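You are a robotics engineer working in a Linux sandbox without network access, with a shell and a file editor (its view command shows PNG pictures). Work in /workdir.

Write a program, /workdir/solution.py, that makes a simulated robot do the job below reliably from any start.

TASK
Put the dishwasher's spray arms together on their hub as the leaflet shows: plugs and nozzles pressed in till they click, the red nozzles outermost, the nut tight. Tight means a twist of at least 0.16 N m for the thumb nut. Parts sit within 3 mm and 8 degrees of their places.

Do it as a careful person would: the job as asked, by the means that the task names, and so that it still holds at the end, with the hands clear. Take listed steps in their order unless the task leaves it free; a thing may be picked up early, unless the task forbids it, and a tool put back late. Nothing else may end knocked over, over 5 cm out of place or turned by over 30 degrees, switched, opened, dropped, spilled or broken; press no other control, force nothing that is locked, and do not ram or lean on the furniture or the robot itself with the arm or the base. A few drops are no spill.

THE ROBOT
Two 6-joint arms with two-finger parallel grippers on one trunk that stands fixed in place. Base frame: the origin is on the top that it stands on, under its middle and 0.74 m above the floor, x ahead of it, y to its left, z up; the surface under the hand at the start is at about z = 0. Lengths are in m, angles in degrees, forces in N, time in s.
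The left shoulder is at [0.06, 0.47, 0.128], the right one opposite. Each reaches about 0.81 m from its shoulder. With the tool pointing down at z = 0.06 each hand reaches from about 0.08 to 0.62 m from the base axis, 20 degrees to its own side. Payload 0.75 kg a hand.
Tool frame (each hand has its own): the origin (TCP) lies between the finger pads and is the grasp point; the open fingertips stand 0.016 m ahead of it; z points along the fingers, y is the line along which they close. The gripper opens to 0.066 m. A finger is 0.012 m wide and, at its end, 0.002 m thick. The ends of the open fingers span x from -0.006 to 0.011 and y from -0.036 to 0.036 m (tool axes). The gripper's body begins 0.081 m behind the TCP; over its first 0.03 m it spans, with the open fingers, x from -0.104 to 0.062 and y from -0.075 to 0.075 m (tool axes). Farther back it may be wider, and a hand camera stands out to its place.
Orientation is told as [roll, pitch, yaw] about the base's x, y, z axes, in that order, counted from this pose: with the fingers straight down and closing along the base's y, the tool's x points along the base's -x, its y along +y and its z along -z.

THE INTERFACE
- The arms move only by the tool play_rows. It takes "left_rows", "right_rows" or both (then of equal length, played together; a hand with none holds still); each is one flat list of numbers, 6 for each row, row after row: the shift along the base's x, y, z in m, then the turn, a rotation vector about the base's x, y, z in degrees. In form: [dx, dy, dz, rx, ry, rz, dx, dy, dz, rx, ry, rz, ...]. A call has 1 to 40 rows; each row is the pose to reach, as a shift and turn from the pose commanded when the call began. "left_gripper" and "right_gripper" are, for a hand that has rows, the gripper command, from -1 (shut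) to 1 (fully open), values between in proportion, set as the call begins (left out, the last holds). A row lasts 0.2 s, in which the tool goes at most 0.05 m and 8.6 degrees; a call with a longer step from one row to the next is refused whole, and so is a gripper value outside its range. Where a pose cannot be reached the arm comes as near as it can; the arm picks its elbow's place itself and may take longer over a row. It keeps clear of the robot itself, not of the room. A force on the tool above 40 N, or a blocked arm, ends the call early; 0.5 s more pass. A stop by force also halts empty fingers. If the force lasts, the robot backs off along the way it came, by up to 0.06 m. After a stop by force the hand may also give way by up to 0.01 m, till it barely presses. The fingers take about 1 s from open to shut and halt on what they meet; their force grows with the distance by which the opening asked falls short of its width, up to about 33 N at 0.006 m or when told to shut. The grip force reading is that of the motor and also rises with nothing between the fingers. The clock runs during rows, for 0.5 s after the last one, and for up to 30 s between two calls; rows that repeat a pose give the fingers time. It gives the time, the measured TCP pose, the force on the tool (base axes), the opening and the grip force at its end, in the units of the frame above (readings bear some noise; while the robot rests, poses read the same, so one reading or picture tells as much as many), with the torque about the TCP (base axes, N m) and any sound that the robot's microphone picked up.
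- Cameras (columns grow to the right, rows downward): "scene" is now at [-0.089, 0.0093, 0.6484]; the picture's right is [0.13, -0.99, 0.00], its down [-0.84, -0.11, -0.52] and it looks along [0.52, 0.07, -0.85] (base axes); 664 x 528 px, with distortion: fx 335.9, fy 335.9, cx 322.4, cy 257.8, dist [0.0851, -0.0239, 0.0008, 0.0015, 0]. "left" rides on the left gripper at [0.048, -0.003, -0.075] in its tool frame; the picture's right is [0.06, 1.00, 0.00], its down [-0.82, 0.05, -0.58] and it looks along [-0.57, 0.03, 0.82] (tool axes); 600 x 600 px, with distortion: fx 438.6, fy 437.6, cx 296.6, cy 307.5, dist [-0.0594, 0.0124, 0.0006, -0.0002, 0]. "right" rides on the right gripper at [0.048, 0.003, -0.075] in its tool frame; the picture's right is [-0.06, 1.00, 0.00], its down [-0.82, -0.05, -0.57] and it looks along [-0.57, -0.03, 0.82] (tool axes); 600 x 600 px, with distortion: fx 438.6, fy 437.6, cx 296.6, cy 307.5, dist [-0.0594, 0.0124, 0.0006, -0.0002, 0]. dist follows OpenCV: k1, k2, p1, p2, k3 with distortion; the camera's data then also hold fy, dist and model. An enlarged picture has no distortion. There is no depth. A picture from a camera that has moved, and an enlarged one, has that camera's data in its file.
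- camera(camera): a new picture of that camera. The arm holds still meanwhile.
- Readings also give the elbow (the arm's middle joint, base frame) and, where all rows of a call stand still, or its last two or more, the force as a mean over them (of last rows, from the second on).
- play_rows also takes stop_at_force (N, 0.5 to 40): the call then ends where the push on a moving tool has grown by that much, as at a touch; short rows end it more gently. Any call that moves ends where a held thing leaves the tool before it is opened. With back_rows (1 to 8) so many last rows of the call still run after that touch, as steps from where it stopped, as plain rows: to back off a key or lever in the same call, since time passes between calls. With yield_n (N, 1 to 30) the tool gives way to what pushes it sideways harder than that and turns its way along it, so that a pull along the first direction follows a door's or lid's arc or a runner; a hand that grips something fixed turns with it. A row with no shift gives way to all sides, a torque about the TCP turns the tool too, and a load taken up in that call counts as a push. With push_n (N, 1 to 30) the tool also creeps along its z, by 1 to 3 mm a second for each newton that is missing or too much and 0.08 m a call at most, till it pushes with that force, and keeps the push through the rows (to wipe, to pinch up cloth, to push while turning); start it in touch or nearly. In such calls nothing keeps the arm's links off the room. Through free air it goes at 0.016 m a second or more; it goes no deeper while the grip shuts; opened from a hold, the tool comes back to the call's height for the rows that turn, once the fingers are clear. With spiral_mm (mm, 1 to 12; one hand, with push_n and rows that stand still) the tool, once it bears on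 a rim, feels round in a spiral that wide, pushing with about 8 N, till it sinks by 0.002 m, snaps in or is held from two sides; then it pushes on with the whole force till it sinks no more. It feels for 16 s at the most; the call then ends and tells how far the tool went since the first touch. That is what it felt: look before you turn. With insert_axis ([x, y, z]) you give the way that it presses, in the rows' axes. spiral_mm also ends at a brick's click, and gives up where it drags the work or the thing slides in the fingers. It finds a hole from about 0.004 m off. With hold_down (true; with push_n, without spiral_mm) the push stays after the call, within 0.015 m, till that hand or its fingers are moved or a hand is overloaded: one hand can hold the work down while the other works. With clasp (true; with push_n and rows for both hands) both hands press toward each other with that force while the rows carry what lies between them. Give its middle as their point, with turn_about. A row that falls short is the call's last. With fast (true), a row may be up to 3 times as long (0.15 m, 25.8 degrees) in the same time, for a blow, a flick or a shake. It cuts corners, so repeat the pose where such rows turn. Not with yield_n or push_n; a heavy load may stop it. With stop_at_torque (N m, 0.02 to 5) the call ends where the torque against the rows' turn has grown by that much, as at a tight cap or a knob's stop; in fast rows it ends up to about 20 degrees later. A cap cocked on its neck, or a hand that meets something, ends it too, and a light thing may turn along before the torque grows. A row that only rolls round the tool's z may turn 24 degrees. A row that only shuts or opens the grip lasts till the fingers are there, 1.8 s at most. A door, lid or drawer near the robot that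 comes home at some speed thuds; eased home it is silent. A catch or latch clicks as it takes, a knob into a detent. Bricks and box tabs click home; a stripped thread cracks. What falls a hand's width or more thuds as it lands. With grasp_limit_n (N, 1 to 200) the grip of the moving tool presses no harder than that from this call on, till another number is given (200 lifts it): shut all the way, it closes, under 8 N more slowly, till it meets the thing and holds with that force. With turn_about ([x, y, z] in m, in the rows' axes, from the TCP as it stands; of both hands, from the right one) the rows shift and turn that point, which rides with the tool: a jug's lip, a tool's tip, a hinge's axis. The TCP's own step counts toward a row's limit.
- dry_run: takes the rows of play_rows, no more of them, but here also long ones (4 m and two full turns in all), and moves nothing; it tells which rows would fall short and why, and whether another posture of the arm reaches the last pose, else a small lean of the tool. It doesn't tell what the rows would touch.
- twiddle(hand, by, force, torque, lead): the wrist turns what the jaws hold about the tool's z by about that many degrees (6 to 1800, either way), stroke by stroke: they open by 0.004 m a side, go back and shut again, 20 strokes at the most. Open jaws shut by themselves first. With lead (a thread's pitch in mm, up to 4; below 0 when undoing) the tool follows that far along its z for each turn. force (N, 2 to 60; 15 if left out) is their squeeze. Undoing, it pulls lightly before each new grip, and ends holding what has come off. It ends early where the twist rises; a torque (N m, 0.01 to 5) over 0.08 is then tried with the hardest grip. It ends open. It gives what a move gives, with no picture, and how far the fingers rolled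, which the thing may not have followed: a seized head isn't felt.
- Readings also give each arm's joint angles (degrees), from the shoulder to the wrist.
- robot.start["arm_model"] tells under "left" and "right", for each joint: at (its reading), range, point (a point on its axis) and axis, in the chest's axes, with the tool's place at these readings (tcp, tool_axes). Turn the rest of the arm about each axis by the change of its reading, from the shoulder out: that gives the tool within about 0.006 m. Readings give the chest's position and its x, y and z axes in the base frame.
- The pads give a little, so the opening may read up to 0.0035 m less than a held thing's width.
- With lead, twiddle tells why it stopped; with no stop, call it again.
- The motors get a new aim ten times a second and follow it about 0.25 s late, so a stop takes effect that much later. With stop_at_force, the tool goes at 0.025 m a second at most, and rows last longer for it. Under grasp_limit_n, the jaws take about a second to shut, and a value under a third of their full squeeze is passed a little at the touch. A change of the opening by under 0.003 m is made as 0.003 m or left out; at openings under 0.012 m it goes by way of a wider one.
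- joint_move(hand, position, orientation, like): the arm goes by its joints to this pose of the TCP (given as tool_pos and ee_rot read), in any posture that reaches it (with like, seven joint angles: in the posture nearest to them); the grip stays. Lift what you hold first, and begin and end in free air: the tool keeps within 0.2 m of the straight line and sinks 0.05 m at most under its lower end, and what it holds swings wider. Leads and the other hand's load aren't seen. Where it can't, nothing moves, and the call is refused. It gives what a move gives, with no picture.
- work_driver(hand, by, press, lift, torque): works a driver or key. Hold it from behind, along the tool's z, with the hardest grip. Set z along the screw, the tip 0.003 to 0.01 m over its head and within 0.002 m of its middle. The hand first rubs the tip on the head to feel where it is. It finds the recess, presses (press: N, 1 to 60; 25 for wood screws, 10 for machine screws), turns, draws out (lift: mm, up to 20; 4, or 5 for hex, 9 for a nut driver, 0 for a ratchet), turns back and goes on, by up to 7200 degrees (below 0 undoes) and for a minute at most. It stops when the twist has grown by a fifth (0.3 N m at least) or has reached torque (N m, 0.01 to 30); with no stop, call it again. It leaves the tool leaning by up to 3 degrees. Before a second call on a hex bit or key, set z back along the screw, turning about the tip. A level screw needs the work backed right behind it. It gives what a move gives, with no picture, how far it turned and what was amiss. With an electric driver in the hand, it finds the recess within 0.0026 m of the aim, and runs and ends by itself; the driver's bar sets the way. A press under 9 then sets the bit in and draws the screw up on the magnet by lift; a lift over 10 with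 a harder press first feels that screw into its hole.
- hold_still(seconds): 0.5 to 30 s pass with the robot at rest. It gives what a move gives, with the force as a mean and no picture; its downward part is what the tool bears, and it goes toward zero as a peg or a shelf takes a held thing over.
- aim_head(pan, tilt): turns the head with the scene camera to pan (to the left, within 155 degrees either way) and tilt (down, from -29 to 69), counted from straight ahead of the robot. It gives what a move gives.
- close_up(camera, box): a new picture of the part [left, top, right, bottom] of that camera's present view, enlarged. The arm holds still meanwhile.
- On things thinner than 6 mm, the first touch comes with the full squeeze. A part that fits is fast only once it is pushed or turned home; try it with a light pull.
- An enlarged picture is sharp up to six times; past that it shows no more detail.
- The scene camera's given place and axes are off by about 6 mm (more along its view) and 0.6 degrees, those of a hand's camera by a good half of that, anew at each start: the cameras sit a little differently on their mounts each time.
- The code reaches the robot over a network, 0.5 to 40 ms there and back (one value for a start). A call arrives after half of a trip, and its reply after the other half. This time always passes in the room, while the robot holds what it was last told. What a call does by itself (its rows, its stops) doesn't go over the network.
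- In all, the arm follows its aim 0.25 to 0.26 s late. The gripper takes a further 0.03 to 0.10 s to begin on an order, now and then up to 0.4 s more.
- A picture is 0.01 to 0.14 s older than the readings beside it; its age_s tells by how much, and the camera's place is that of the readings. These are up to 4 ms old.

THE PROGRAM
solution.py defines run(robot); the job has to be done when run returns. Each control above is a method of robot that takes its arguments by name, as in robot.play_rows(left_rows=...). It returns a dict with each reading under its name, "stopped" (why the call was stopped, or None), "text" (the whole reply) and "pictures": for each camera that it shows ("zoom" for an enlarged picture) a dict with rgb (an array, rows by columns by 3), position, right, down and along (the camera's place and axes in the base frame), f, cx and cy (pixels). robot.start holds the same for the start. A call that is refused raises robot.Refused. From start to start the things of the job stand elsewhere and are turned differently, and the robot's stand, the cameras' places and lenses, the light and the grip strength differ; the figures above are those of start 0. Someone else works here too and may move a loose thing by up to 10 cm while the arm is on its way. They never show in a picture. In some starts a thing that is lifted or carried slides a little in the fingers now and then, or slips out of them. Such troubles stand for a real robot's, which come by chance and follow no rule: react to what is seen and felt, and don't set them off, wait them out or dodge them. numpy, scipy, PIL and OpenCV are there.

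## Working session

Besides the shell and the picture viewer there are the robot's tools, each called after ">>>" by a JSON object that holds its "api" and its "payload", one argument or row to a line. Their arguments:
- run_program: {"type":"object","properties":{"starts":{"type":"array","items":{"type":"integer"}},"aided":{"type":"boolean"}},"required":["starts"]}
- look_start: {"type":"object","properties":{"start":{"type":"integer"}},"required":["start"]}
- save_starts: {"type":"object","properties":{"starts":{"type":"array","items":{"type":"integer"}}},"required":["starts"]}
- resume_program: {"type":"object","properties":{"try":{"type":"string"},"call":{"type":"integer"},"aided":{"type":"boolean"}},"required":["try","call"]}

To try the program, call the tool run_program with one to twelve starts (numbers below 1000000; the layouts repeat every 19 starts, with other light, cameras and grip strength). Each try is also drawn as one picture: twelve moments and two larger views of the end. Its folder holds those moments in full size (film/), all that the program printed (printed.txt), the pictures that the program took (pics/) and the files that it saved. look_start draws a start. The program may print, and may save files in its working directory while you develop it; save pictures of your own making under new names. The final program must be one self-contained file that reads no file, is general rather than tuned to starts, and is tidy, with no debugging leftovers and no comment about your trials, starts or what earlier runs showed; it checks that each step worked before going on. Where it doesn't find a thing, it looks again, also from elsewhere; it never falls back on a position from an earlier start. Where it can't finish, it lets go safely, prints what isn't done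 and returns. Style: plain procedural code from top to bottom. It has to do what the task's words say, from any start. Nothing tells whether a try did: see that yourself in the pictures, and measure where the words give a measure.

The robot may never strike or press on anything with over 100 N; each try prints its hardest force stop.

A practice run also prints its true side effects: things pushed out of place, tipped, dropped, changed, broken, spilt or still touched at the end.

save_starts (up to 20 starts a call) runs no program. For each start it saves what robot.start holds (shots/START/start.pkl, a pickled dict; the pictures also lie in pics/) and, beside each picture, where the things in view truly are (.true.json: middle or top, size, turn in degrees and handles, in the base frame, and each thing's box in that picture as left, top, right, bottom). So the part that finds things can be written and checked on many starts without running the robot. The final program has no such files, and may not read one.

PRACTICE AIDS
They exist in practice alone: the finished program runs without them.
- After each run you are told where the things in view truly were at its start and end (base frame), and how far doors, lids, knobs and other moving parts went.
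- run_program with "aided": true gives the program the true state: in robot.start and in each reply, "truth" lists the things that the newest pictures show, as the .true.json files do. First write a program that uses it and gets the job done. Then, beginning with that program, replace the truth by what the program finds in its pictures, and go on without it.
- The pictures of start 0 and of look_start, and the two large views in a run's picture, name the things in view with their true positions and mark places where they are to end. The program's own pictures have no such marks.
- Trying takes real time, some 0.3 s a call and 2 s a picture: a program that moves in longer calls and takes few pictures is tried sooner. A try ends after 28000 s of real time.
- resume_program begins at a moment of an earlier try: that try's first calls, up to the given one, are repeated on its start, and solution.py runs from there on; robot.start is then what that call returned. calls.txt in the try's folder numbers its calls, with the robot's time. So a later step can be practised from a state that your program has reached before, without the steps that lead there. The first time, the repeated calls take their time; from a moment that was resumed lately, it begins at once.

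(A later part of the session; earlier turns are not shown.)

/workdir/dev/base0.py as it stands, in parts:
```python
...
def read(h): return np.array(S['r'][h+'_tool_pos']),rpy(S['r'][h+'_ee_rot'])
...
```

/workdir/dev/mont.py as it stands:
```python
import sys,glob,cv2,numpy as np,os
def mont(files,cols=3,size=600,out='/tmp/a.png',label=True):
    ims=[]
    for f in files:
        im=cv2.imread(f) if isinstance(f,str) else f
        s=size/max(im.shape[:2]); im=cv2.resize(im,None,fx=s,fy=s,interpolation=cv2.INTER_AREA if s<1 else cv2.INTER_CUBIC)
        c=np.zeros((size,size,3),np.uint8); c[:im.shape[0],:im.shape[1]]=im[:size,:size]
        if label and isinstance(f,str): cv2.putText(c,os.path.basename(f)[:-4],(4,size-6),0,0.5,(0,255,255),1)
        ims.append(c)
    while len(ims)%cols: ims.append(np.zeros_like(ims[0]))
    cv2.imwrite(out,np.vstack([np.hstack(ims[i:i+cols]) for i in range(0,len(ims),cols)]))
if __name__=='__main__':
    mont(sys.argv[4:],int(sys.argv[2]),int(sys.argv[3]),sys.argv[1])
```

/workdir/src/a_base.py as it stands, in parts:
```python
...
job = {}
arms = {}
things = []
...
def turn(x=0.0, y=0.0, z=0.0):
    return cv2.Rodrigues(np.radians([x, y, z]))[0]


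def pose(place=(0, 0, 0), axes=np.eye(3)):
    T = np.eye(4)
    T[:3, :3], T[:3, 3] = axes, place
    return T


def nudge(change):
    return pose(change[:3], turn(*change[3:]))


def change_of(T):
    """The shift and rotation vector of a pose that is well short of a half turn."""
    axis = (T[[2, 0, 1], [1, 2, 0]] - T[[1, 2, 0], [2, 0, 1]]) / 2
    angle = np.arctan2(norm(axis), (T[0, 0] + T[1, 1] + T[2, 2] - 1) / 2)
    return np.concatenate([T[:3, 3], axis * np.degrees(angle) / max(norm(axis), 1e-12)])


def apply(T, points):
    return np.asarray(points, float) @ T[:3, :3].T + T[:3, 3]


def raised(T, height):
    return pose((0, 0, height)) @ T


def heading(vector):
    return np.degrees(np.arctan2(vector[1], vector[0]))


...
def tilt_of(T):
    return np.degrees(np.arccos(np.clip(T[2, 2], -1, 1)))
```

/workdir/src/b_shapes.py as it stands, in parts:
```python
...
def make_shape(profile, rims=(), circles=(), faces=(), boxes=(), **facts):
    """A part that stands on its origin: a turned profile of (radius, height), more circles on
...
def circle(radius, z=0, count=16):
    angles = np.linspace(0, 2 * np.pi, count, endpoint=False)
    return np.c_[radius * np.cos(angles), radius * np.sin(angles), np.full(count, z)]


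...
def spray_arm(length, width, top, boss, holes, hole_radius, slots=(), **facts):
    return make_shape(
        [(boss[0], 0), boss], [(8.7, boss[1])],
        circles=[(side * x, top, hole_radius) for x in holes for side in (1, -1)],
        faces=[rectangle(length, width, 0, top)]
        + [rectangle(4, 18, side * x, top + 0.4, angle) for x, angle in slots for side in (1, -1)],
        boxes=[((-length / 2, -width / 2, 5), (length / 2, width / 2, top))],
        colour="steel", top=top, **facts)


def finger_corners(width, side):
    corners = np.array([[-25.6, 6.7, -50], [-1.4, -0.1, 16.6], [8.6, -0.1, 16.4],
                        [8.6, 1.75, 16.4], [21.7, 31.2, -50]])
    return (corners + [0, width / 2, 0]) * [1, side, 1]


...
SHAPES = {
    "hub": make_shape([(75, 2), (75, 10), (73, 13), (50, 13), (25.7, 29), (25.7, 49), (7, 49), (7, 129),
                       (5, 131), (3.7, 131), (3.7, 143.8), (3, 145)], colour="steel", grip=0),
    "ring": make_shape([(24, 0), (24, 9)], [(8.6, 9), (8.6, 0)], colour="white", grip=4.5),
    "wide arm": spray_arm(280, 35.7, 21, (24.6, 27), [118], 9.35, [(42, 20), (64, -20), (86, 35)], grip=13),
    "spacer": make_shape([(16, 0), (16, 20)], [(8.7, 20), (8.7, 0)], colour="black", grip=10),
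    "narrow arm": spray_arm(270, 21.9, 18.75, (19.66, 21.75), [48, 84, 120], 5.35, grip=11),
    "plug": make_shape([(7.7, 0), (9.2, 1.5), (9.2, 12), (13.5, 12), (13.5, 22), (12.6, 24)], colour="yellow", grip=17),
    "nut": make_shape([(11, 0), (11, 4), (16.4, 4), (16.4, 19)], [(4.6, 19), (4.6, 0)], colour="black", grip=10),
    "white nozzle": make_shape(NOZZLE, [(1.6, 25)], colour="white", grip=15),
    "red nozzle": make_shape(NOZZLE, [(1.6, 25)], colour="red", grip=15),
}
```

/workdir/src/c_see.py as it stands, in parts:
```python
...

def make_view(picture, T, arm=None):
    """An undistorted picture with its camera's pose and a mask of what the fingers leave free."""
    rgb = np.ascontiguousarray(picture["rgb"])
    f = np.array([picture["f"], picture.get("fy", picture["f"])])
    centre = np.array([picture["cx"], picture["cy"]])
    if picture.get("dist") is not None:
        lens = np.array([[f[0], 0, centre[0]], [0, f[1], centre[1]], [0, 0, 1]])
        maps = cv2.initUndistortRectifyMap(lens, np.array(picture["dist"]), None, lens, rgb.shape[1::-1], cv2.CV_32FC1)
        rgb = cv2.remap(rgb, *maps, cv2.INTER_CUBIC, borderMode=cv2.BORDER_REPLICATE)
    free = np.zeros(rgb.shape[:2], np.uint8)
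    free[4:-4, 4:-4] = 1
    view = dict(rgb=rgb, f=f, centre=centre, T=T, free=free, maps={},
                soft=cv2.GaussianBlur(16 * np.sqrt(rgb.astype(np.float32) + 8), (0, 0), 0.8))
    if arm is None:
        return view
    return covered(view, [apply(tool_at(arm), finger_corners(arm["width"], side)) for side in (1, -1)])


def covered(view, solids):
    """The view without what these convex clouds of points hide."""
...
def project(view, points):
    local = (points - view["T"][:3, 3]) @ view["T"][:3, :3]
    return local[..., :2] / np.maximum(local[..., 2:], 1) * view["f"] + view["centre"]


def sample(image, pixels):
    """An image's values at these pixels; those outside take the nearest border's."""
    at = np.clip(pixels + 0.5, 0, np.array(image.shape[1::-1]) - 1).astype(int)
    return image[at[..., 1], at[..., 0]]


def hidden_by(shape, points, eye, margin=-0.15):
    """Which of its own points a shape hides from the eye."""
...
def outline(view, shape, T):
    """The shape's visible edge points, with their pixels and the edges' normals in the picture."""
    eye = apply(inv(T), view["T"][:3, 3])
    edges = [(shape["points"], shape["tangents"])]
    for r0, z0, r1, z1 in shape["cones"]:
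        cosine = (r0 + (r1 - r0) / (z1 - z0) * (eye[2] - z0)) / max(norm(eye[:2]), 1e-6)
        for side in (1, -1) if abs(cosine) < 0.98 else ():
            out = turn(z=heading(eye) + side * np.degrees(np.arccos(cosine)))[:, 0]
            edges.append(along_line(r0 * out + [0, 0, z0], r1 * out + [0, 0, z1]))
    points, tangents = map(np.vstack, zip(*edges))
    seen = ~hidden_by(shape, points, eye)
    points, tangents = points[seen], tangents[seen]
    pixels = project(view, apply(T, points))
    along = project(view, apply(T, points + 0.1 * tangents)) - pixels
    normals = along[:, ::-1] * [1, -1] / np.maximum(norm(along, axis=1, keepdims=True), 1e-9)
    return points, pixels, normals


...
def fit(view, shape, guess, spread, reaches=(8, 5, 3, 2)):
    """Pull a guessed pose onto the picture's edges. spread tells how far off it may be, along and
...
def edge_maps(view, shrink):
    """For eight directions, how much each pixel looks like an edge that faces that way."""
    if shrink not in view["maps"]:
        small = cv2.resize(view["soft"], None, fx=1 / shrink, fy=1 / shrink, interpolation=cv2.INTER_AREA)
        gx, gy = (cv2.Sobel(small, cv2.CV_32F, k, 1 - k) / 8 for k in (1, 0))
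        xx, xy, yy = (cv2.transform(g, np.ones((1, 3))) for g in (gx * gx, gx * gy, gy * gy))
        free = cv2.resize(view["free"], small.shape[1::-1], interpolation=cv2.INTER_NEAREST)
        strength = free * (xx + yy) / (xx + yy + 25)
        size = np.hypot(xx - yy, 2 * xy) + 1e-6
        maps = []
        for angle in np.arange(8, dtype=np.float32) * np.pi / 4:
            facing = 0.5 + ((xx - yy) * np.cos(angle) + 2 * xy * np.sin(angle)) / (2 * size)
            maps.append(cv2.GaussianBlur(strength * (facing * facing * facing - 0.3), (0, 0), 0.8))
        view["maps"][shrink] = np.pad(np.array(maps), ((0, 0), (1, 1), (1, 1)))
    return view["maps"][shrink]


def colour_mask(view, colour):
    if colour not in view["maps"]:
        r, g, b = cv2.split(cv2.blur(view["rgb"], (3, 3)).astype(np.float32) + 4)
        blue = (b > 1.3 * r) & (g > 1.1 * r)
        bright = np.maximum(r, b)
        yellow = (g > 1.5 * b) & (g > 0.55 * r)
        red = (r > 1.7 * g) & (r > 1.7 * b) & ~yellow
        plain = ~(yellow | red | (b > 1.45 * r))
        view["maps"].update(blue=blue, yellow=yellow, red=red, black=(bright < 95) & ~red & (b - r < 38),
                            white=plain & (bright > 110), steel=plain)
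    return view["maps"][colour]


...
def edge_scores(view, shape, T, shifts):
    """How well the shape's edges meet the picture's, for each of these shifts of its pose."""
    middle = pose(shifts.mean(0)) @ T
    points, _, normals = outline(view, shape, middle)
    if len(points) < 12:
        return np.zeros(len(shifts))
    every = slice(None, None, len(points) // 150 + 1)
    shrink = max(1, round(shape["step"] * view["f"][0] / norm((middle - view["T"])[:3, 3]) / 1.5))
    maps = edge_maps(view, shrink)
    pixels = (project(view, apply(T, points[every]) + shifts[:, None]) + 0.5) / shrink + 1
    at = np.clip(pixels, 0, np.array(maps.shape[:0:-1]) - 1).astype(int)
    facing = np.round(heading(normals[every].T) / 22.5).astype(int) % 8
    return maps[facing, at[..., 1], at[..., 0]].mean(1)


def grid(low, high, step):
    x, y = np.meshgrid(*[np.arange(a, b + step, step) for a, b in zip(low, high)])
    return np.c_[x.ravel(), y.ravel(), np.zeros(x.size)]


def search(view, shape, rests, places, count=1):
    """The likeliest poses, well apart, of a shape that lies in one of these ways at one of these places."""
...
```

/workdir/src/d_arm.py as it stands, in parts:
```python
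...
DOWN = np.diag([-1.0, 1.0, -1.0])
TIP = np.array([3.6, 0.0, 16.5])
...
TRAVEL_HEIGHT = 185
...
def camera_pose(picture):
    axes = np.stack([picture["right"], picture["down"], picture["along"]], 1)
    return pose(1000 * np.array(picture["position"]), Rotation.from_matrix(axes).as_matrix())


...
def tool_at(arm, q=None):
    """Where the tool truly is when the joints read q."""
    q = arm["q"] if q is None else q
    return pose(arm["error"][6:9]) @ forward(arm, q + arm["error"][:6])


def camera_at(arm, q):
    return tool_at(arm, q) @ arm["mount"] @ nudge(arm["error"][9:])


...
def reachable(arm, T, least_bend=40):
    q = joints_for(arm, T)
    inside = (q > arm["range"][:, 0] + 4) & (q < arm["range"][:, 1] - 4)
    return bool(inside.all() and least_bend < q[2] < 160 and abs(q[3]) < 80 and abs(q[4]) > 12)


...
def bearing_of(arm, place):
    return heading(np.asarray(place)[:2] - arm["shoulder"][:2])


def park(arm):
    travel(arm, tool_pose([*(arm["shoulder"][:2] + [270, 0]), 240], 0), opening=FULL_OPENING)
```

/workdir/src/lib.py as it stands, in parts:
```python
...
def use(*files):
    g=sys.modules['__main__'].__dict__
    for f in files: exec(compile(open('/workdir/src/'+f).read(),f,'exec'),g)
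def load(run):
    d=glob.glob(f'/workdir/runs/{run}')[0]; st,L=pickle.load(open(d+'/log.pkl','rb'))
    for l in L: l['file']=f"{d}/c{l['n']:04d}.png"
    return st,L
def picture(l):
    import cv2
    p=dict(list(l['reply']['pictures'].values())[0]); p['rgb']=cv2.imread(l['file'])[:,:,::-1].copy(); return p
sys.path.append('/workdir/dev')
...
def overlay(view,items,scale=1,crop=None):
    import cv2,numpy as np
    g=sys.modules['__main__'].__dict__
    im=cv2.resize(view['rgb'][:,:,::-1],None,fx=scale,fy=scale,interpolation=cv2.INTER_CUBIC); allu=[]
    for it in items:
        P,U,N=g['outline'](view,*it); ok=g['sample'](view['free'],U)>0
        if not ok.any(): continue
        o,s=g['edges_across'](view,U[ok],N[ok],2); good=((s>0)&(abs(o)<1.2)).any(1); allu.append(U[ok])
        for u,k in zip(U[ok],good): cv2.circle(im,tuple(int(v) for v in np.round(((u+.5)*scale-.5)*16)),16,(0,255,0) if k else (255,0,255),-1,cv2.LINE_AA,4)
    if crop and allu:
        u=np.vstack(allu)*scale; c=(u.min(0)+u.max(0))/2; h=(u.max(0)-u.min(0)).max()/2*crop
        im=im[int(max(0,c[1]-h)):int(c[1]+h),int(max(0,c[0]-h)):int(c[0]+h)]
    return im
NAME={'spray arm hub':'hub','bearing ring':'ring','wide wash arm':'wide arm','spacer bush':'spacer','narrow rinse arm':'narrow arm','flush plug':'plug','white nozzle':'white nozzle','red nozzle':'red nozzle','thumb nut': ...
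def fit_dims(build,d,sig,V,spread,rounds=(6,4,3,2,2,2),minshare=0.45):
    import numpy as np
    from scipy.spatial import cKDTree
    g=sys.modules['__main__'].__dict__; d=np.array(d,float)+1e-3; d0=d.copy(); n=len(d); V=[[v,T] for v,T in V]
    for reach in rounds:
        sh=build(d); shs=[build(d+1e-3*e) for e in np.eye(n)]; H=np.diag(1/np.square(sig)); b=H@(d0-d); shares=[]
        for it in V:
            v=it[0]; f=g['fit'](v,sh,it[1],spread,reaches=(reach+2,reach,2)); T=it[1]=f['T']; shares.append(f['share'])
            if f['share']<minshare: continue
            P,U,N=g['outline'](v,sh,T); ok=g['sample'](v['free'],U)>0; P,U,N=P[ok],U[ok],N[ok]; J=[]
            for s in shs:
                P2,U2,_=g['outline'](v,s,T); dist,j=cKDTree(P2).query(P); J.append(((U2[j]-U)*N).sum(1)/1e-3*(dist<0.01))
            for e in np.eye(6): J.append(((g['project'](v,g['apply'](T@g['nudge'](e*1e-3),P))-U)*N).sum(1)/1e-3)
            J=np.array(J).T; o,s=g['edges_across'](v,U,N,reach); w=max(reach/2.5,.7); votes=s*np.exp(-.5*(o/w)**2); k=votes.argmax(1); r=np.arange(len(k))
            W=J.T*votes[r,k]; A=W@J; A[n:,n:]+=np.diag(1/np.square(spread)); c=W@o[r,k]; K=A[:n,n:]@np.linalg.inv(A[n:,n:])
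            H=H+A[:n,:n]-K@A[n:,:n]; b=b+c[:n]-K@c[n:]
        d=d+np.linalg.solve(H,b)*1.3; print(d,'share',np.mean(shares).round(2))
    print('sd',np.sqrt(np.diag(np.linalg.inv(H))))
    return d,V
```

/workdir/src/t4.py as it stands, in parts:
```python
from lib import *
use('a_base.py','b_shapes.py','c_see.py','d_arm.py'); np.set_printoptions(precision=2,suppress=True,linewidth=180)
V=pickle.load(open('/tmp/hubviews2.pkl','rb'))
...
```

```bash
cd /workdir/src; python3 - <<'E'
import re
s=open('b_shapes.py').read()
s=s.replace('''[(75, 2), (75, 10), (73, 13), (50, 13), (25.7, 29), (25.7, 49), (7, 49), (7, 129),
                       (5, 131), (3.7, 131), (3.7, 143.8), (3, 145)]''','''[(75, 2.5), (75, 10.8), (73.2, 14), (50.1, 14), (25.8, 29.3), (25.8, 49.4), (7, 49.4),
                       (7, 129.1), (5.05, 131.1), (3.7, 131.1), (3.7, 143.8), (3, 145)]''')
open('b_shapes.py','w').write(s)
s=open('c_see.py').read()
s=s.replace('''def make_view(picture, T, arm=None):
    """An undistorted picture with its camera's pose and a mask of what the fingers leave free."""''','''def make_view(picture, T):
    """An undistorted picture with its camera's pose, a mask of its usable part and what stands in the way."""''')
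s=s.replace('''    view = dict(rgb=rgb, f=f, centre=centre, T=T, free=free, maps={},
                soft=cv2.GaussianBlur(16 * np.sqrt(rgb.astype(np.float32) + 8), (0, 0), 0.8))
    if arm is None:
        return view
    return covered(view, [apply(tool_at(arm), finger_corners(arm["width"], side)) for side in (1, -1)])
''','''    return dict(rgb=rgb, f=f, centre=centre, T=T, free=free, others=[], maps={},
                soft=cv2.GaussianBlur(16 * np.sqrt(rgb.astype(np.float32) + 8), (0, 0), 0.8))
''')
s=s.replace('''    seen = ~hidden_by(shape, points, eye)
''','''    seen = ~hidden_by(shape, points, eye)
    for other, place in view["others"]:
        seen &= ~hidden_by(other, apply(inv(place) @ T, points), apply(inv(place) @ T, eye))
''')
s=s.replace('''        strength = free * (xx + yy) / (xx + yy + 25)
''','''        strength = (xx + yy) / (xx + yy + 25)
''').replace('''        free = cv2.resize(view["free"], small.shape[1::-1], interpolation=cv2.INTER_NEAREST)
''','')
s=s.replace('''    pixels = (project(view, apply(T, points[every]) + shifts[:, None]) + 0.5) / shrink + 1
    at = np.clip(pixels, 0, np.array(maps.shape[:0:-1]) - 1).astype(int)
    facing = np.round(heading(normals[every].T) / 22.5).astype(int) % 8
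    return maps[facing, at[..., 1], at[..., 0]].mean(1)
''','''    pixels = project(view, apply(T, points[every]) + shifts[:, None])
    at = np.clip((pixels + 0.5) / shrink, 0, np.array(maps.shape[:0:-1]) - 1).astype(int)
    facing = np.round(heading(normals[every].T) / 22.5).astype(int) % 8
    free = sample(view["free"], pixels)
    return (maps[facing, at[..., 1], at[..., 0]] * free).mean(1) / np.maximum(free.mean(1), 0.6)
''').replace('''np.pad(np.array(maps), ((0, 0), (1, 1), (1, 1)))''','np.array(maps)')
open('c_see.py','w').write(s)
E
python3 - <<'E'
import pickle,glob,json,numpy as np
np.set_printoptions(precision=0,suppress=True,linewidth=200)
import os
print(os.listdir('/workdir'), len(glob.glob('/workdir/shots/*')))
for s in range(19):
    fs=glob.glob(f'/workdir/shots/{s}/**/*scene*.true.json',recursive=True)
    if not fs: continue
    d=json.load(open(fs[0])); d=d if isinstance(d,list) else d.get('things',d)
    o={}
    for t in d: o.setdefault(t['name'],[]).append(t)
    c=lambda t:(np.array(t['centre'])*1000).round().astype(int).tolist()
    ly=[t for t in o['red nozzle'] if t['tilt']>45]
    tr=[k for k in o if 'tray' in k]
    print(s,'hub',c(o['spray arm hub'][0])[:2],'lying',[(c(t),t['yaw']) for t in ly],'ring',c(o['bearing ring'][0]),'sp',c(o['spacer bush'][0]),[(c(o[k][0])[:2],o[k][0]['yaw']) for k in tr])
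print({k:v[0].get('size') for k,v in o.items()})
st=pickle.load(open('/workdir/shots/0/start.pkl','rb')); print(st['arm_model']['right']['range'])
E
```

```text
['src', 'shots', 'solution.py', 'dev', '__pycache__', 'pics', 'start0', 'runs'] 19
0 hub [319, 113] lying [([261, -369, 14], -179.0)] ring [259, 286, 10] sp [398, 280, 15] [([362, -231], -84.0), ([332, 372], -92.0)]
1 hub [335, 46] lying [([272, -410, 14], -112.0)] ring [285, 231, 10] sp [414, 234, 15] [([363, -288], -93.0), ([355, 319], -90.0)]
2 hub [351, 28] lying [([249, -408, 14], -105.0)] ring [285, 231, 10] sp [377, 204, 15] [([354, -285], -90.0), ([355, 319], -90.0)]
3 hub [392, 0] lying [([272, -380, 14], -61.0)] ring [275, 242, 10] sp [427, 146, 10] [([397, -283], -90.0), ([347, 328], -91.0)]
4 hub [384, -26] lying [([173, -379, 9], -116.0)] ring [281, 188, 10] sp [429, 181, 15] [([379, -331], -87.0), ([337, 286], -82.0)]
5 hub [352, -8] lying [([274, -430, 14], 151.0)] ring [270, 189, 10] sp [442, 231, 15] [([397, -327], -91.0), ([332, 283], -85.0)]
6 hub [270, -67] lying [([248, -508, 14], -162.0)] ring [244, 135, 10] sp [438, 125, 15] [([350, -372], -81.0)]
7 hub [403, 25] lying [([244, -406, 14], 165.0)] ring [274, 240, 10] sp [415, 257, 15] [([335, -282], -90.0), ([346, 326], -91.0)]
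8 hub [389, -119] lying [([256, -485, 14], -132.0)] ring [262, 138, 10] sp [447, 143, 15] [([343, -384], -91.0), ([318, 235], -82.0)]
9 hub [329, 8] lying [([214, -349, 14], -63.0)] ring [265, 241, 10] sp [468, 229, 15] [([334, -271], -87.0), ([335, 328], -90.0)]
10 hub [296, -95] lying [([239, -503, 14], -84.0)] ring [231, 139, 10] sp [429, 126, 15] [([374, -384], -88.0)]
11 hub [393, -54] lying [([265, -498, 14], 59.0)] ring [250, 125, 10] sp [382, 109, 15] [([360, -379], -90.0)]
12 hub [404, 17] lying [([191, -337, 14], -98.0)] ring [285, 230, 10] sp [376, 199, 15] [([337, -284], -88.0)]
13 hub [309, 37] lying [([235, -383, 14], 84.0)] ring [270, 243, 10] sp [391, 267, 15] [([363, -269], -79.0), ([336, 334], -87.0)]
14 hub [296, -104] lying [([229, -577, 9], -131.0)] ring [246, 140, 10] sp [439, 154, 15] [([355, -391], -90.0), ([309, 233], -86.0)]
15 hub [348, 21] lying [([224, -303, 14], -110.0)] ring [285, 281, 10] sp [392, 247, 15] [([364, -241], -91.0)]
16 hub [333, -19] lying [([246, -334, 14], -70.0)] ring [289, 232, 10] sp [438, 218, 15] [([369, -291], -88.0), ([355, 323], -88.0)]
17 hub [348, -54] lying [([180, -423, 9], -104.0)] ring [263, 188, 10] sp [452, 205, 15] [([359, -341], -90.0)]
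18 hub [379, -5] lying [([167, -400, 9], -117.0)] ring [274, 238, 10] sp [412, 210, 15] [([373, -286], -87.0), ([339, 330], -87.0)]
{'spray arm hub': [0.15, 0.15, 0.145], 'bearing ring': [0.048, 0.048, 0.009], 'wide wash arm': [0.28, 0.05, 0.028], 'spacer bush': [0.032, 0.032, 0.02], 'narrow rinse arm': [0.27, 0.04, 0.022], 'flush plug': [0.028, 0.028, 0.024], 'white nozzle': [0.017, 0.017, 0.025], 'red nozzle': [0.017, 0.017, 0.025], 'thumb nut': [0.034, 0.034, 0.019], 'nozzle tray': [0.29, 0.33, 0.013], 'spray arm tray': [0.29, 0.33, 0.012]}
[[-175.0, 175.0], [-104.0, 70.0], [0.0, 0.0], [2.0, 178.0], [-175.0, 175.0], [-105.0, 126.0], [-175.0, 175.0]]
```

```bash
cd /workdir/src; ls; grep -n "others\|def make_view\|np.maximum(free" c_see.py; grep -n "75, 2.5" b_shapes.py
```

```text
a_base.py
b_shapes.py
c_see.py
d_arm.py
lib.py
mk.sh
t1.py
t2.py
t3.py
t4.py
x_collect.py
x_dev.py
x_e1.py
5:def make_view(picture, T):
16:    return dict(rgb=rgb, f=f, centre=centre, T=T, free=free, others=[], maps={},
73:    for other, place in view["others"]:
172:    return (maps[facing, at[..., 1], at[..., 0]] * free).mean(1) / np.maximum(free.mean(1), 0.6)
68:    "hub": make_shape([(75, 2.5), (75, 10.8), (73.2, 14), (50.1, 14), (25.8, 29.3), (25.8, 49.4), (7, 49.4),
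```

```bash
cd /workdir/src; python3 - <<'E'
s=open('b_shapes.py').read()
s=s.replace('''        colour="steel", top=top, **facts)''','''        boss=make_shape([(boss[0], 0), boss], [(8.7, boss[1])], colour="steel", grip=boss[1]),
        colour="steel", top=top, **facts)''')
open('b_shapes.py','w').write(s)
E
cat > e_look.py <<'E'


# ---------------------------------------------------------------- finding the parts

PARTS = ["hub", "wide arm", "narrow arm", "ring", "spacer", "nut"] + 2 * ["plug"] + 2 * ["red nozzle"] + 4 * ["white nozzle"]
ZONES = {"left": ((110, 60), (560, 580)), "middle": ((110, -250), (560, 250)), "right": ((110, -620), (560, -80))}
TRAY_FLOOR = 5
RESTING = [5, 5, 0.5, 0.4, 0.4, 3]


def photo(arm):
    picture = job["robot"].camera(camera=arm["name"])["pictures"][arm["name"]]
    return make_view(picture, camera_at(arm, arm["q"]))


def known_things(*but):
    return [thing for thing in things if thing["T"] is not None and all(thing is not other for other in but)]


def middle_of(thing):
    return apply(thing["T"], [0, 0, thing["shape"]["grip"]])


def view_for(view, arm, thing):
    """A hand's view of a thing, with the fingers and the things near it in the way."""
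    fingers = [apply(tool_at(arm), finger_corners(arm["width"], side)) for side in (1, -1)]
    near = [other for other in known_things(thing) if norm(middle_of(other) - middle_of(thing)) < 170]
    return dict(covered(view, fingers), others=[(other["shape"], other["T"]) for other in near])


def spun(T, shape, angles):
    """The pose turned about the upright line through the shape's middle."""
    middle = apply(T, [0, 0, shape["grip"]])
    return [pose(middle, turn(z=angle)) @ pose(-middle) @ T for angle in angles]


def rests_of(shape):
    """The ways in which a small part can rest on the origin: upright, on its side or on its head."""
    lying = pose((0, 0, shape["radius"]), turn(y=90)) @ pose((0, 0, -shape["grip"]))
    rests = [np.eye(4)]
    if 2 * shape["height"] > shape["radius"]:
        rests += spun(lying, shape, range(0, 360, 15))
    if shape["colour"] != "steel" and not shape.get("reversible"):
        rests.append(pose((0, 0, shape["height"]), turn(y=180)))
    return rests


def lowest_point(shape, T):
    return min(apply(T, solid)[:, 2].min() for solid in shape["solids"])


def grounded(view, shape, T):
    """The pose slid along the line of sight until it rests on the tray or the table, whichever shows round it."""
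    around = circle(shape["radius"] + 4, count=24) + apply(T, [0, 0, shape["grip"]]) * [1, 1, 0] + [0, 0, 3]
    pixels = project(view, around)
    seen = ~hidden_by(shape, apply(inv(T), around), apply(inv(T), view["T"][:3, 3]), 1) & (sample(view["free"], pixels) > 0)
    floor = TRAY_FLOOR * (sample(colour_mask(view, "blue"), pixels[seen]).sum() > 0.6 * seen.sum())
    ray = apply(T, [0, 0, shape["grip"]]) - view["T"][:3, 3]
    return pose(ray / ray[2] * (floor - lowest_point(shape, T))) @ T


def best_match(view, shape, hits, spread, reaches):
    results = [dict(fit(view, shape, T, spread, reaches), guess=T, score=score) for score, T in hits]
    return max(results, key=lambda result: result["share"] + result["score"], default=dict(share=0.0, score=0.0))


def scan(view, thing, low, high):
    """The best match for a loose thing between these corners of the table, however it lies."""
    shape = thing["shape"]
    view = covered(view, [apply(other["T"], solid) for other in known_things(thing) for solid in other["shape"]["solids"]])
    places = grid(low, high, shape["step"]) + [0, 0, 3]
    if "boss" in shape:
        hits = [hit for _, T in search(view, shape["boss"], [np.eye(4)], places, 4)
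                for hit in search(view, shape, spun(T, shape, np.arange(-90, 90, 1.5)), grid((-2, -2), (2, 2), 2))]
    else:
        hits = search(view, shape, rests_of(shape)[:1 if thing["kind"] == "hub" else None], places, 3)
    return dict(best_match(view, shape, hits, [3, 3, 3, 2, 2, 2], (3, 2, 2)), view=view)


def scene_views():
    """With the arms out of the way, enlarged pictures of the table's left, middle and right."""
    robot, views = job["robot"], {}
    for arm in arms.values():
        park(arm)
    picture = robot.camera(camera="scene")["pictures"]["scene"]
    whole = make_view(picture, camera_pose(picture))
    for name, (low, high) in ZONES.items():
        pixels = project(whole, np.array([[x, y, 20] for x, y in (low, high, (low[0], high[1]), (high[0], low[1]))]))
        box = np.clip([pixels.min(0), pixels.max(0)], 0, np.array(whole["free"].shape[::-1]) - 1)
        zoom = robot.close_up(camera="scene", box=box.ravel().astype(int).tolist())["pictures"]["zoom"]
        views[name] = make_view(zoom, camera_pose(zoom))
    return whole, views


def find_trays(view):
    """The outlines of the two biggest blue patches in the middle of the table, the right one first."""
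    places = grid((130, -620), (580, 620), 4) + [0, 0, 8]
    blue = sample(colour_mask(view, "tray"), project(view, places)).reshape(len(np.unique(places[:, 1])), -1)
    patches = cv2.findContours(cv2.morphologyEx(blue.astype(np.uint8), cv2.MORPH_OPEN, np.ones((2, 2))),
                               cv2.RETR_EXTERNAL, cv2.CHAIN_APPROX_SIMPLE)[0]
    boxes = [cv2.boxPoints(cv2.minAreaRect(patch)) * 4 + [130, -620] for patch in sorted(patches, key=cv2.contourArea)[-2:]]
    return sorted(boxes, key=lambda box: box[:, 1].mean())


def survey(wanted, views):
    """Find these things in the scene camera's views."""
    for thing in wanted:
        thing["T"] = None
    for thing in wanted:
        for zone in (thing["shape"]["zone"], "middle"):
            match = scan(views[zone], thing, *ZONES[zone])
            if match["share"] > 0.5 and match["score"] > 0.15:
                thing.update(T=grounded(match["view"], thing["shape"], match["guess"]), doubt=8)
                break


def sight(view, thing, window, spread=RESTING, heights=(0,)):
    """Look for a thing within window of where it was and as it lay."""
    shape, T = thing["shape"], thing["T"]
    angles = np.arange(-6, 6.1, 1.5) if "boss" in shape else (-12, 0, 12) if 45 < tilt_of(T) < 135 else (0,)
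    rests = [raised(rest, height) for rest in spun(T, shape, angles) for height in heights]
    hits = search(view, shape, rests, grid((-window, -window), (window, window), shape["step"]), 2)
    return best_match(view, shape, hits, spread, (16, 12, 8, 5, 3, 2) if len(heights) > 1 else (8, 5, 3, 2))


# ---------------------------------------------------------------- learning where the hands truly are

ERROR_SPREAD = np.array(6 * [2.0] + 3 * [8.0] + 3 * [3.0] + 3 * [0.5])
HUB_VIEWS = [(10, 0, 0, 18), (25, 20, 60, 12), (10, -15, 105, 22), (35, 0, 0, 10), (25, -20, -60, 22), (10, 15, -105, 14)]
TRAY_VIEWS = [(5, -12, -70, 15), (-5, 0, 0, 15), (10, 12, 70, 15)]


def viewpoint(arm, target, lean, side, roll, below, distance=290):
    """A pose that shows the camera the target, leaning further out if it has to."""
    for extra in range(0, 50, 5):
        axes = turn(z=bearing_of(arm, target)) @ turn(x=side) @ turn(y=-lean - extra) @ turn(z=roll) @ DOWN
        T = pose(target - axes @ (arm["mount"][:3, 3] + distance * turn(y=-below)[:, 2]), axes)
        T = raised(T, max(TRAVEL_HEIGHT + 15 - apply(T, TIP)[2], 0))
        if reachable(arm, T, 45):
            break
    return T


def sighting(view, shape, match):
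    """What a match says of the shape's pose as the camera sees it, and how firmly."""
    seen = inv(view["T"]) @ match["T"] @ pose((0, 0, shape["grip"]))
    noise = inv(match["weight"] + 1e-6 * np.eye(6)) + np.diag([0.15, 0.15, 0.15, 0.1, 0.1, 0.1]) ** 2
    noise[:3, :3] += np.outer(inv(seen)[:3, 3], inv(seen)[:3, 3]) * (0.1 / shape["radius"]) ** 2
    return inv(seen), np.linalg.cholesky(inv(noise)).T


def solve_errors(arm, marks, looks, fingers):
    """Fit the arm's errors and the places of the marks to all sightings; gives each sighting's misfit."""
    def misfits(numbers):
        arm["error"] = numbers[:15]
        for mark, (x, y, angle) in zip(marks, numbers[15:].reshape(-1, 3)):
            mark["T"] = pose((x, y, 0)) @ spun(mark["first"], mark["shape"], [angle])[0]
        middles = [mark["T"] @ pose((0, 0, mark["shape"]["grip"])) for mark in marks]
        rows = [firmness @ change_of(back @ inv(arm["mount"] @ nudge(numbers[9:15]))) for back, firmness in fingers]
        for q, sightings in looks:
            camera = inv(camera_at(arm, q))
            rows += [firmness @ change_of(back @ camera @ middles[k]) for k, back, firmness in sightings]
        return np.concatenate([*rows, numbers / spreads])

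    spreads = np.r_[ERROR_SPREAD, np.ravel([(mark["doubt"], mark["doubt"], 5) for mark in marks])]
    start = np.r_[arm["error"], np.ravel([(*(middle_of(mark) - middle_of(dict(mark, T=mark["first"])))[:2], 0) for mark in marks])]
    result = least_squares(misfits, start, x_scale=spreads, loss="soft_l1", f_scale=2, ftol=1e-3, max_nfev=25)
    return norm(misfits(result.x)[:-len(spreads)].reshape(-1, 6), axis=1)
E
python3 - <<'E'
s=open('/workdir/src/b_shapes.py').read()
s=s.replace('colour="steel", top=top, **facts)','colour="steel", zone="left", top=top, **facts)')
s=s.replace('(3, 145)], colour="steel", grip=0)','(3, 145)], colour="steel", zone="middle", grip=0)')
s=s.replace('colour="white", grip=4.5','colour="white", zone="left", reversible=True, grip=4.5')
s=s.replace('[(8.7, 20), (8.7, 0)], colour="black"','[(8.7, 20), (8.7, 0)], colour="black", zone="left", reversible=True')
s=s.replace('colour="yellow"','colour="yellow", zone="right"').replace('(4.6, 0)], colour="black"','(4.6, 0)], colour="black", zone="right"').replace('25)], colour="white"','25)], colour="white", zone="right"').replace('colour="red"','colour="red", zone="right"')
open('/workdir/src/b_shapes.py','w').write(s)
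s=open('/workdir/src/c_see.py').read()
s=s.replace('view["maps"].update(blue=blue,','view["maps"].update(blue=blue, tray=blue & (g > 0.55 * np.percentile(g[blue], 75) if blue.any() else blue),')
open('/workdir/src/c_see.py','w').write(s)
E
cat > t5.py <<'E'
from lib import *
import time
use('a_base.py','b_shapes.py','c_see.py','d_arm.py','e_look.py'); np.set_printoptions(precision=2,suppress=True,linewidth=180)
ims=[]
for run in('010_start0','010_start8','010_start12','010_start14'):
  st,L=load(run); things[:]=[dict(kind=k,shape=SHAPES[k],T=None) for k in PARTS]
  mv=lambda l:(lambda p:make_view(p,camera_pose(p)))(picture(l))
  views=dict(zip(ZONES,map(mv,L[4:7]))); whole=mv(L[3]); t0=time.time()
  _scan=scan; sc=[]
  def scan(*a): m=_scan(*a); sc.append((round(float(m['share']),2),round(float(m['score']),2))); return m
  survey(things,views); scan=_scan
  print(run,round(time.time()-t0,1),'s',sc)
  out=[]
  for t in things:
    if t['T'] is None: out.append(t['kind']+' MISSING'); continue
    c=apply(t['T'],[0,0,t['shape']['height']/2]); tr=min((x for x in L[3]['reply']['truth'] if NAME.get(x['name'])==t['kind']),key=lambda x:norm(np.array(x['centre'])*1000-c))
    out.append(str((c-np.array(tr['centre'])*1000).round().astype(int))+('' if abs(tilt_of(t['T'])-tr['tilt'])<10 else f"TILT{tilt_of(t['T']):.0f}"))
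  print(' '.join(out)); trays=find_trays(whole); print([(b.mean(0).round(),norm(b[1]-b[0]).round(),norm(b[2]-b[1]).round()) for b in trays])
  pickle.dump([{k:v for k,v in t.items() if k!='shape'} for t in things],open(f'/tmp/things_{run}.pkl','wb'))
E
python3 t5.py
```

```text
010_start0 44.2 s [(0.83, 0.31), (0.95, 0.44), (0.95, 0.41), (0.82, 0.56), (0.89, 0.5), (0.76, 0.45), (0.81, 0.52), (0.77, 0.52), (0.82, 0.41), (0.8, 0.34), (0.89, 0.41), (0.86, 0.43), (0.87, 0.38), (0.87, 0.37)]
[-8  4 -3] [-11   3   0] [-12   2   0] [-10   3   0] [-12   4   0] [-11   9   0] [-11  10   0] [-10   7   0] [-9  9  0] [-8 10  0] [-9  7  0] [-8  8  0] [-9  7  0] [-8  9  0]
[(array([ 359., -219.]), np.float64(288.0), np.float64(331.0)), (array([326., 380.]), np.float64(331.0), np.float64(290.0))]
010_start8 40.9 s [(0.88, 0.31), (0.95, 0.36), (0.91, 0.4), (0.84, 0.56), (0.93, 0.52), (0.79, 0.45), (0.77, 0.47), (0.76, 0.44), (0.84, 0.41), (0.86, 0.31), (0.85, 0.41), (0.84, 0.41), (0.85, 0.4), (0.87, 0.37)]
[-2 -3 -3] [-6  2  0] [-5  1  0] [-7  0  0] [-6  1  0] [-4 -3  0] [-4 -3  0] [-5 -4  0] [-4 -4  0] [-3 -5  0] [-4 -4  0] [-4 -5  0] [-4 -4  0] [-3 -5  0]
[(array([ 344., -384.]), np.float64(338.0), np.float64(296.0)), (array([317., 242.]), np.float64(296.0), np.float64(343.0))]
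010_start12 42.4 s [(0.86, 0.3), (0.95, 0.43), (0.92, 0.41), (0.84, 0.54), (0.91, 0.51), (0.81, 0.46), (0.82, 0.51), (0.81, 0.48), (0.9, 0.42), (0.85, 0.29), (0.88, 0.43), (0.86, 0.44), (0.86, 0.38), (0.84, 0.38)]
[-2 -9 -3] [ -6 -12   0] [ -5 -12   0] [ -4 -11   0] [ -5 -11   0] [-6 -8  0] [-6 -8  0] [-6 -7  0] [-5 -9  0] [-4 -7  0] [-4 -9  0] [-4 -9  0] [-5 -8  0] [-5 -8  0]
[(array([ 337., -288.]), np.float64(291.0), np.float64(330.0)), (array([354., 314.]), np.float64(289.0), np.float64(333.0))]
010_start14 44.0 s [(0.88, 0.31), (0.96, 0.4), (0.93, 0.42), (0.84, 0.56), (0.88, 0.52), (0.81, 0.43), (0.8, 0.45), (0.79, 0.44), (0.87, 0.39), (0.92, 0.28), (0.92, 0.4), (0.91, 0.41), (0.89, 0.42), (0.88, 0.4)]
[ 6  9 -3] [ 3 12  0] [ 2 10  0] [ 3 10  0] [ 2 12  0] [ 6 12  0] [ 4 11  0] [ 6 12  0] [ 7 10  0] [ 7 11  0] [ 7 11  0] [ 5 11  0] [5 9 0] [ 5 10  0]
[(array([ 366., -376.]), np.float64(328.0), np.float64(288.0)), (array([317., 249.]), np.float64(293.0), np.float64(335.0))]
```

```bash
cd /workdir/src; python3 - <<'E'
s=open('b_shapes.py').read()
s=s.replace('[(75, 2.5), (75, 10.8)','[(72.5, 0), (75, 2.5), (75, 10.8)')
open('b_shapes.py','w').write(s)
s=open('e_look.py').read()
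s=s.replace('''    else:
        hits = search(view, shape, rests_of(shape)[:1 if thing["kind"] == "hub" else None], places, 3)
    return''','''    else:
        hits = search(view, shape, [np.eye(4)], places, 3)
        if thing["kind"] != "hub" and max([0] + [score for score, _ in hits]) < 0.33:
            hits += search(view, shape, tumbles_of(shape), places, 3)
    return''')
s=s.replace(s[s.index('def rests_of'):s.index('def lowest_point')],'''def tumbles_of(shape):
    """The other ways in which a small part can rest on the origin: on its side or on its head."""
    lying = pose((0, 0, shape["radius"]), turn(y=90)) @ pose((0, 0, -shape["grip"]))
    return spun(lying, shape, range(0, 360, 15)) + [pose((0, 0, shape["height"]), turn(y=180))]


''')
open('e_look.py','w').write(s)
E
sed -i "s/for run in('010_start0','010_start8','010_start12','010_start14')/for run in sys.argv[1:]/" t5.py; export OMP_NUM_THREADS=1; python3 -m cProfile -s cumtime t5.py 010_start0 2>&1 | head -40 | cut -c1-150
```

```text
         594137 function calls (577926 primitive calls) in 0.394 seconds

   Ordered by: cumulative time

   ncalls  tottime  percall  cumtime  percall filename:lineno(function)
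       71    0.002    0.000    1.063    0.015 __init__.py:1(<module>)
    516/1    0.004    0.000    0.395    0.395 {built-in method builtins.exec}
        1    0.000    0.000    0.395    0.395 t5.py:1(<module>)
    629/2    0.002    0.000    0.375    0.187 <frozen importlib._bootstrap>:1349(_find_and_load)
    627/2    0.002    0.000    0.374    0.187 <frozen importlib._bootstrap>:1304(_find_and_load_unlocked)
    600/3    0.001    0.000    0.374    0.125 <frozen importlib._bootstrap>:911(_load_unlocked)
   1474/6    0.001    0.000    0.374    0.062 <frozen importlib._bootstrap>:480(_call_with_frames_removed)
    490/3    0.001    0.000    0.374    0.125 <frozen importlib._bootstrap_external>:1017(exec_module)
        1    0.000    0.000    0.313    0.313 lib.py:2(use)
        1    0.000    0.000    0.294    0.294 a_base.py:1(<module>)
   499/98    0.000    0.000    0.200    0.002 {built-in method builtins.__import__}
        1    0.000    0.000    0.198    0.198 _optimize.py:1(<module>)
  499/227    0.001    0.000    0.195    0.001 <frozen importlib._bootstrap>:1398(_handle_fromlist)
    88/56    0.000    0.000    0.158    0.003 <frozen importlib._bootstrap_external>:1323(exec_module)
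    88/56    0.012    0.000    0.158    0.003 {built-in method _imp.exec_dynamic}
        1    0.000    0.000    0.103    0.103 _util.py:1(<module>)
        1    0.000    0.000    0.102    0.102 _array_api.py:1(<module>)
6858/6126    0.001    0.000    0.102    0.000 {built-in method builtins.hasattr}
       10    0.000    0.000    0.082    0.008 __init__.py:707(__getattr__)
        1    0.000    0.000    0.080    0.080 lib.py:1(<module>)
        1    0.000    0.000    0.076    0.076 mont.py:1(<module>)
      112    0.000    0.000    0.069    0.001 _docscrape.py:579(__init__)
      490    0.003    0.000    0.066    0.000 <frozen importlib._bootstrap_external>:1090(get_code)
      112    0.000    0.000    0.061    0.001 _docscrape.py:140(__init__)
      112    0.001    0.000    0.046    0.000 _docscrape.py:388(_parse)
  600/591    0.001    0.000    0.044    0.000 <frozen importlib._bootstrap>:806(module_from_spec)
       68    0.000    0.000    0.043    0.001 _util.py:1202(decorator)
        1    0.000    0.000    0.042    0.042 f2py2e.py:1(<module>)
        1    0.000    0.000    0.039    0.039 _linprog.py:1(<module>)
      488    0.009    0.000    0.038    0.000 <frozen importlib._bootstrap_external>:779(_compile_bytecode)
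    88/85    0.000    0.000    0.036    0.000 <frozen importlib._bootstrap_external>:1315(create_module)
     1171    0.001    0.000    0.036    0.000 __init__.py:330(_compile)
    88/85    0.033    0.000    0.035    0.000 {built-in method _imp.create_dynamic}
      261    0.000    0.000    0.034    0.000 __init__.py:287(compile)
        1    0.000    0.000    0.034    0.034 capi_maps.py:1(<module>)
```

```bash
cd /workdir/src; sed -i "s/g=sys.modules\['__main__'\].__dict__$/g=sys._getframe(1).f_globals; globals()['G']=g/; s/g=sys.modules\['__main__'\].__dict__;/g=G;/" lib.py; python3 - <<'E'
s=open('/workdir/src/lib.py').read()
s=s.replace("""    import cv2,numpy as np
    g=sys._getframe(1).f_globals; globals()['G']=g""","""    import cv2,numpy as np
    g=G""")
open('/workdir/src/lib.py','w').write(s)
E
python3 -m cProfile -s tottime t5.py 010_start0 2>&1 | head -22 | cut -c1-150
```

```text
010_start0 4.0 s [(0.83, 0.31), (0.95, 0.44), (0.95, 0.41), (0.82, 0.56), (0.89, 0.5), (0.76, 0.45), (0.81, 0.52), (0.77, 0.52), (0.82, 0.41), (0.8, 0
[-9  4  0] [-11   3   0] [-12   2   0] [-10   3   0] [-12   4   0] [-11   9   0] [-11  10   0] [-10   7   0] [-9  9  0] [-8 10  0] [-9  7  0] [-8  8  
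[(array([ 359., -219.]), np.float64(288.0), np.float64(331.0)), (array([326., 380.]), np.float64(331.0), np.float64(290.0))]
         1047529 function calls (1031273 primitive calls) in 4.457 seconds

   Ordered by: internal time

   ncalls  tottime  percall  cumtime  percall filename:lineno(function)
     3544    1.542    0.000    1.542    0.000 c_see.py:30(project)
      981    0.663    0.001    2.946    0.003 c_see.py:159(edge_scores)
     7387    0.517    0.000    0.517    0.000 _methods.py:98(_clip)
     1172    0.215    0.000    0.547    0.000 c_see.py:35(sample)
    21032    0.206    0.000    0.206    0.000 {method 'reduce' of 'numpy.ufunc' objects}
       24    0.108    0.005    0.636    0.026 c_see.py:153(colour_share)
     1109    0.103    0.000    0.196    0.000 c_see.py:41(hidden_by)
     6507    0.070    0.000    0.070    0.000 {method 'astype' of 'numpy.ndarray' objects}
       23    0.065    0.003    3.806    0.165 c_see.py:180(search)
     1095    0.059    0.000    0.467    0.000 c_see.py:62(outline)
        4    0.037    0.009    0.037    0.009 {imread}
    88/85    0.031    0.000    0.033    0.000 {built-in method _imp.create_dynamic}
      488    0.030    0.000    0.030    0.000 {built-in method marshal.loads}
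     2980    0.029    0.000    0.079    0.000 b_shapes.py:31(along_line)
```

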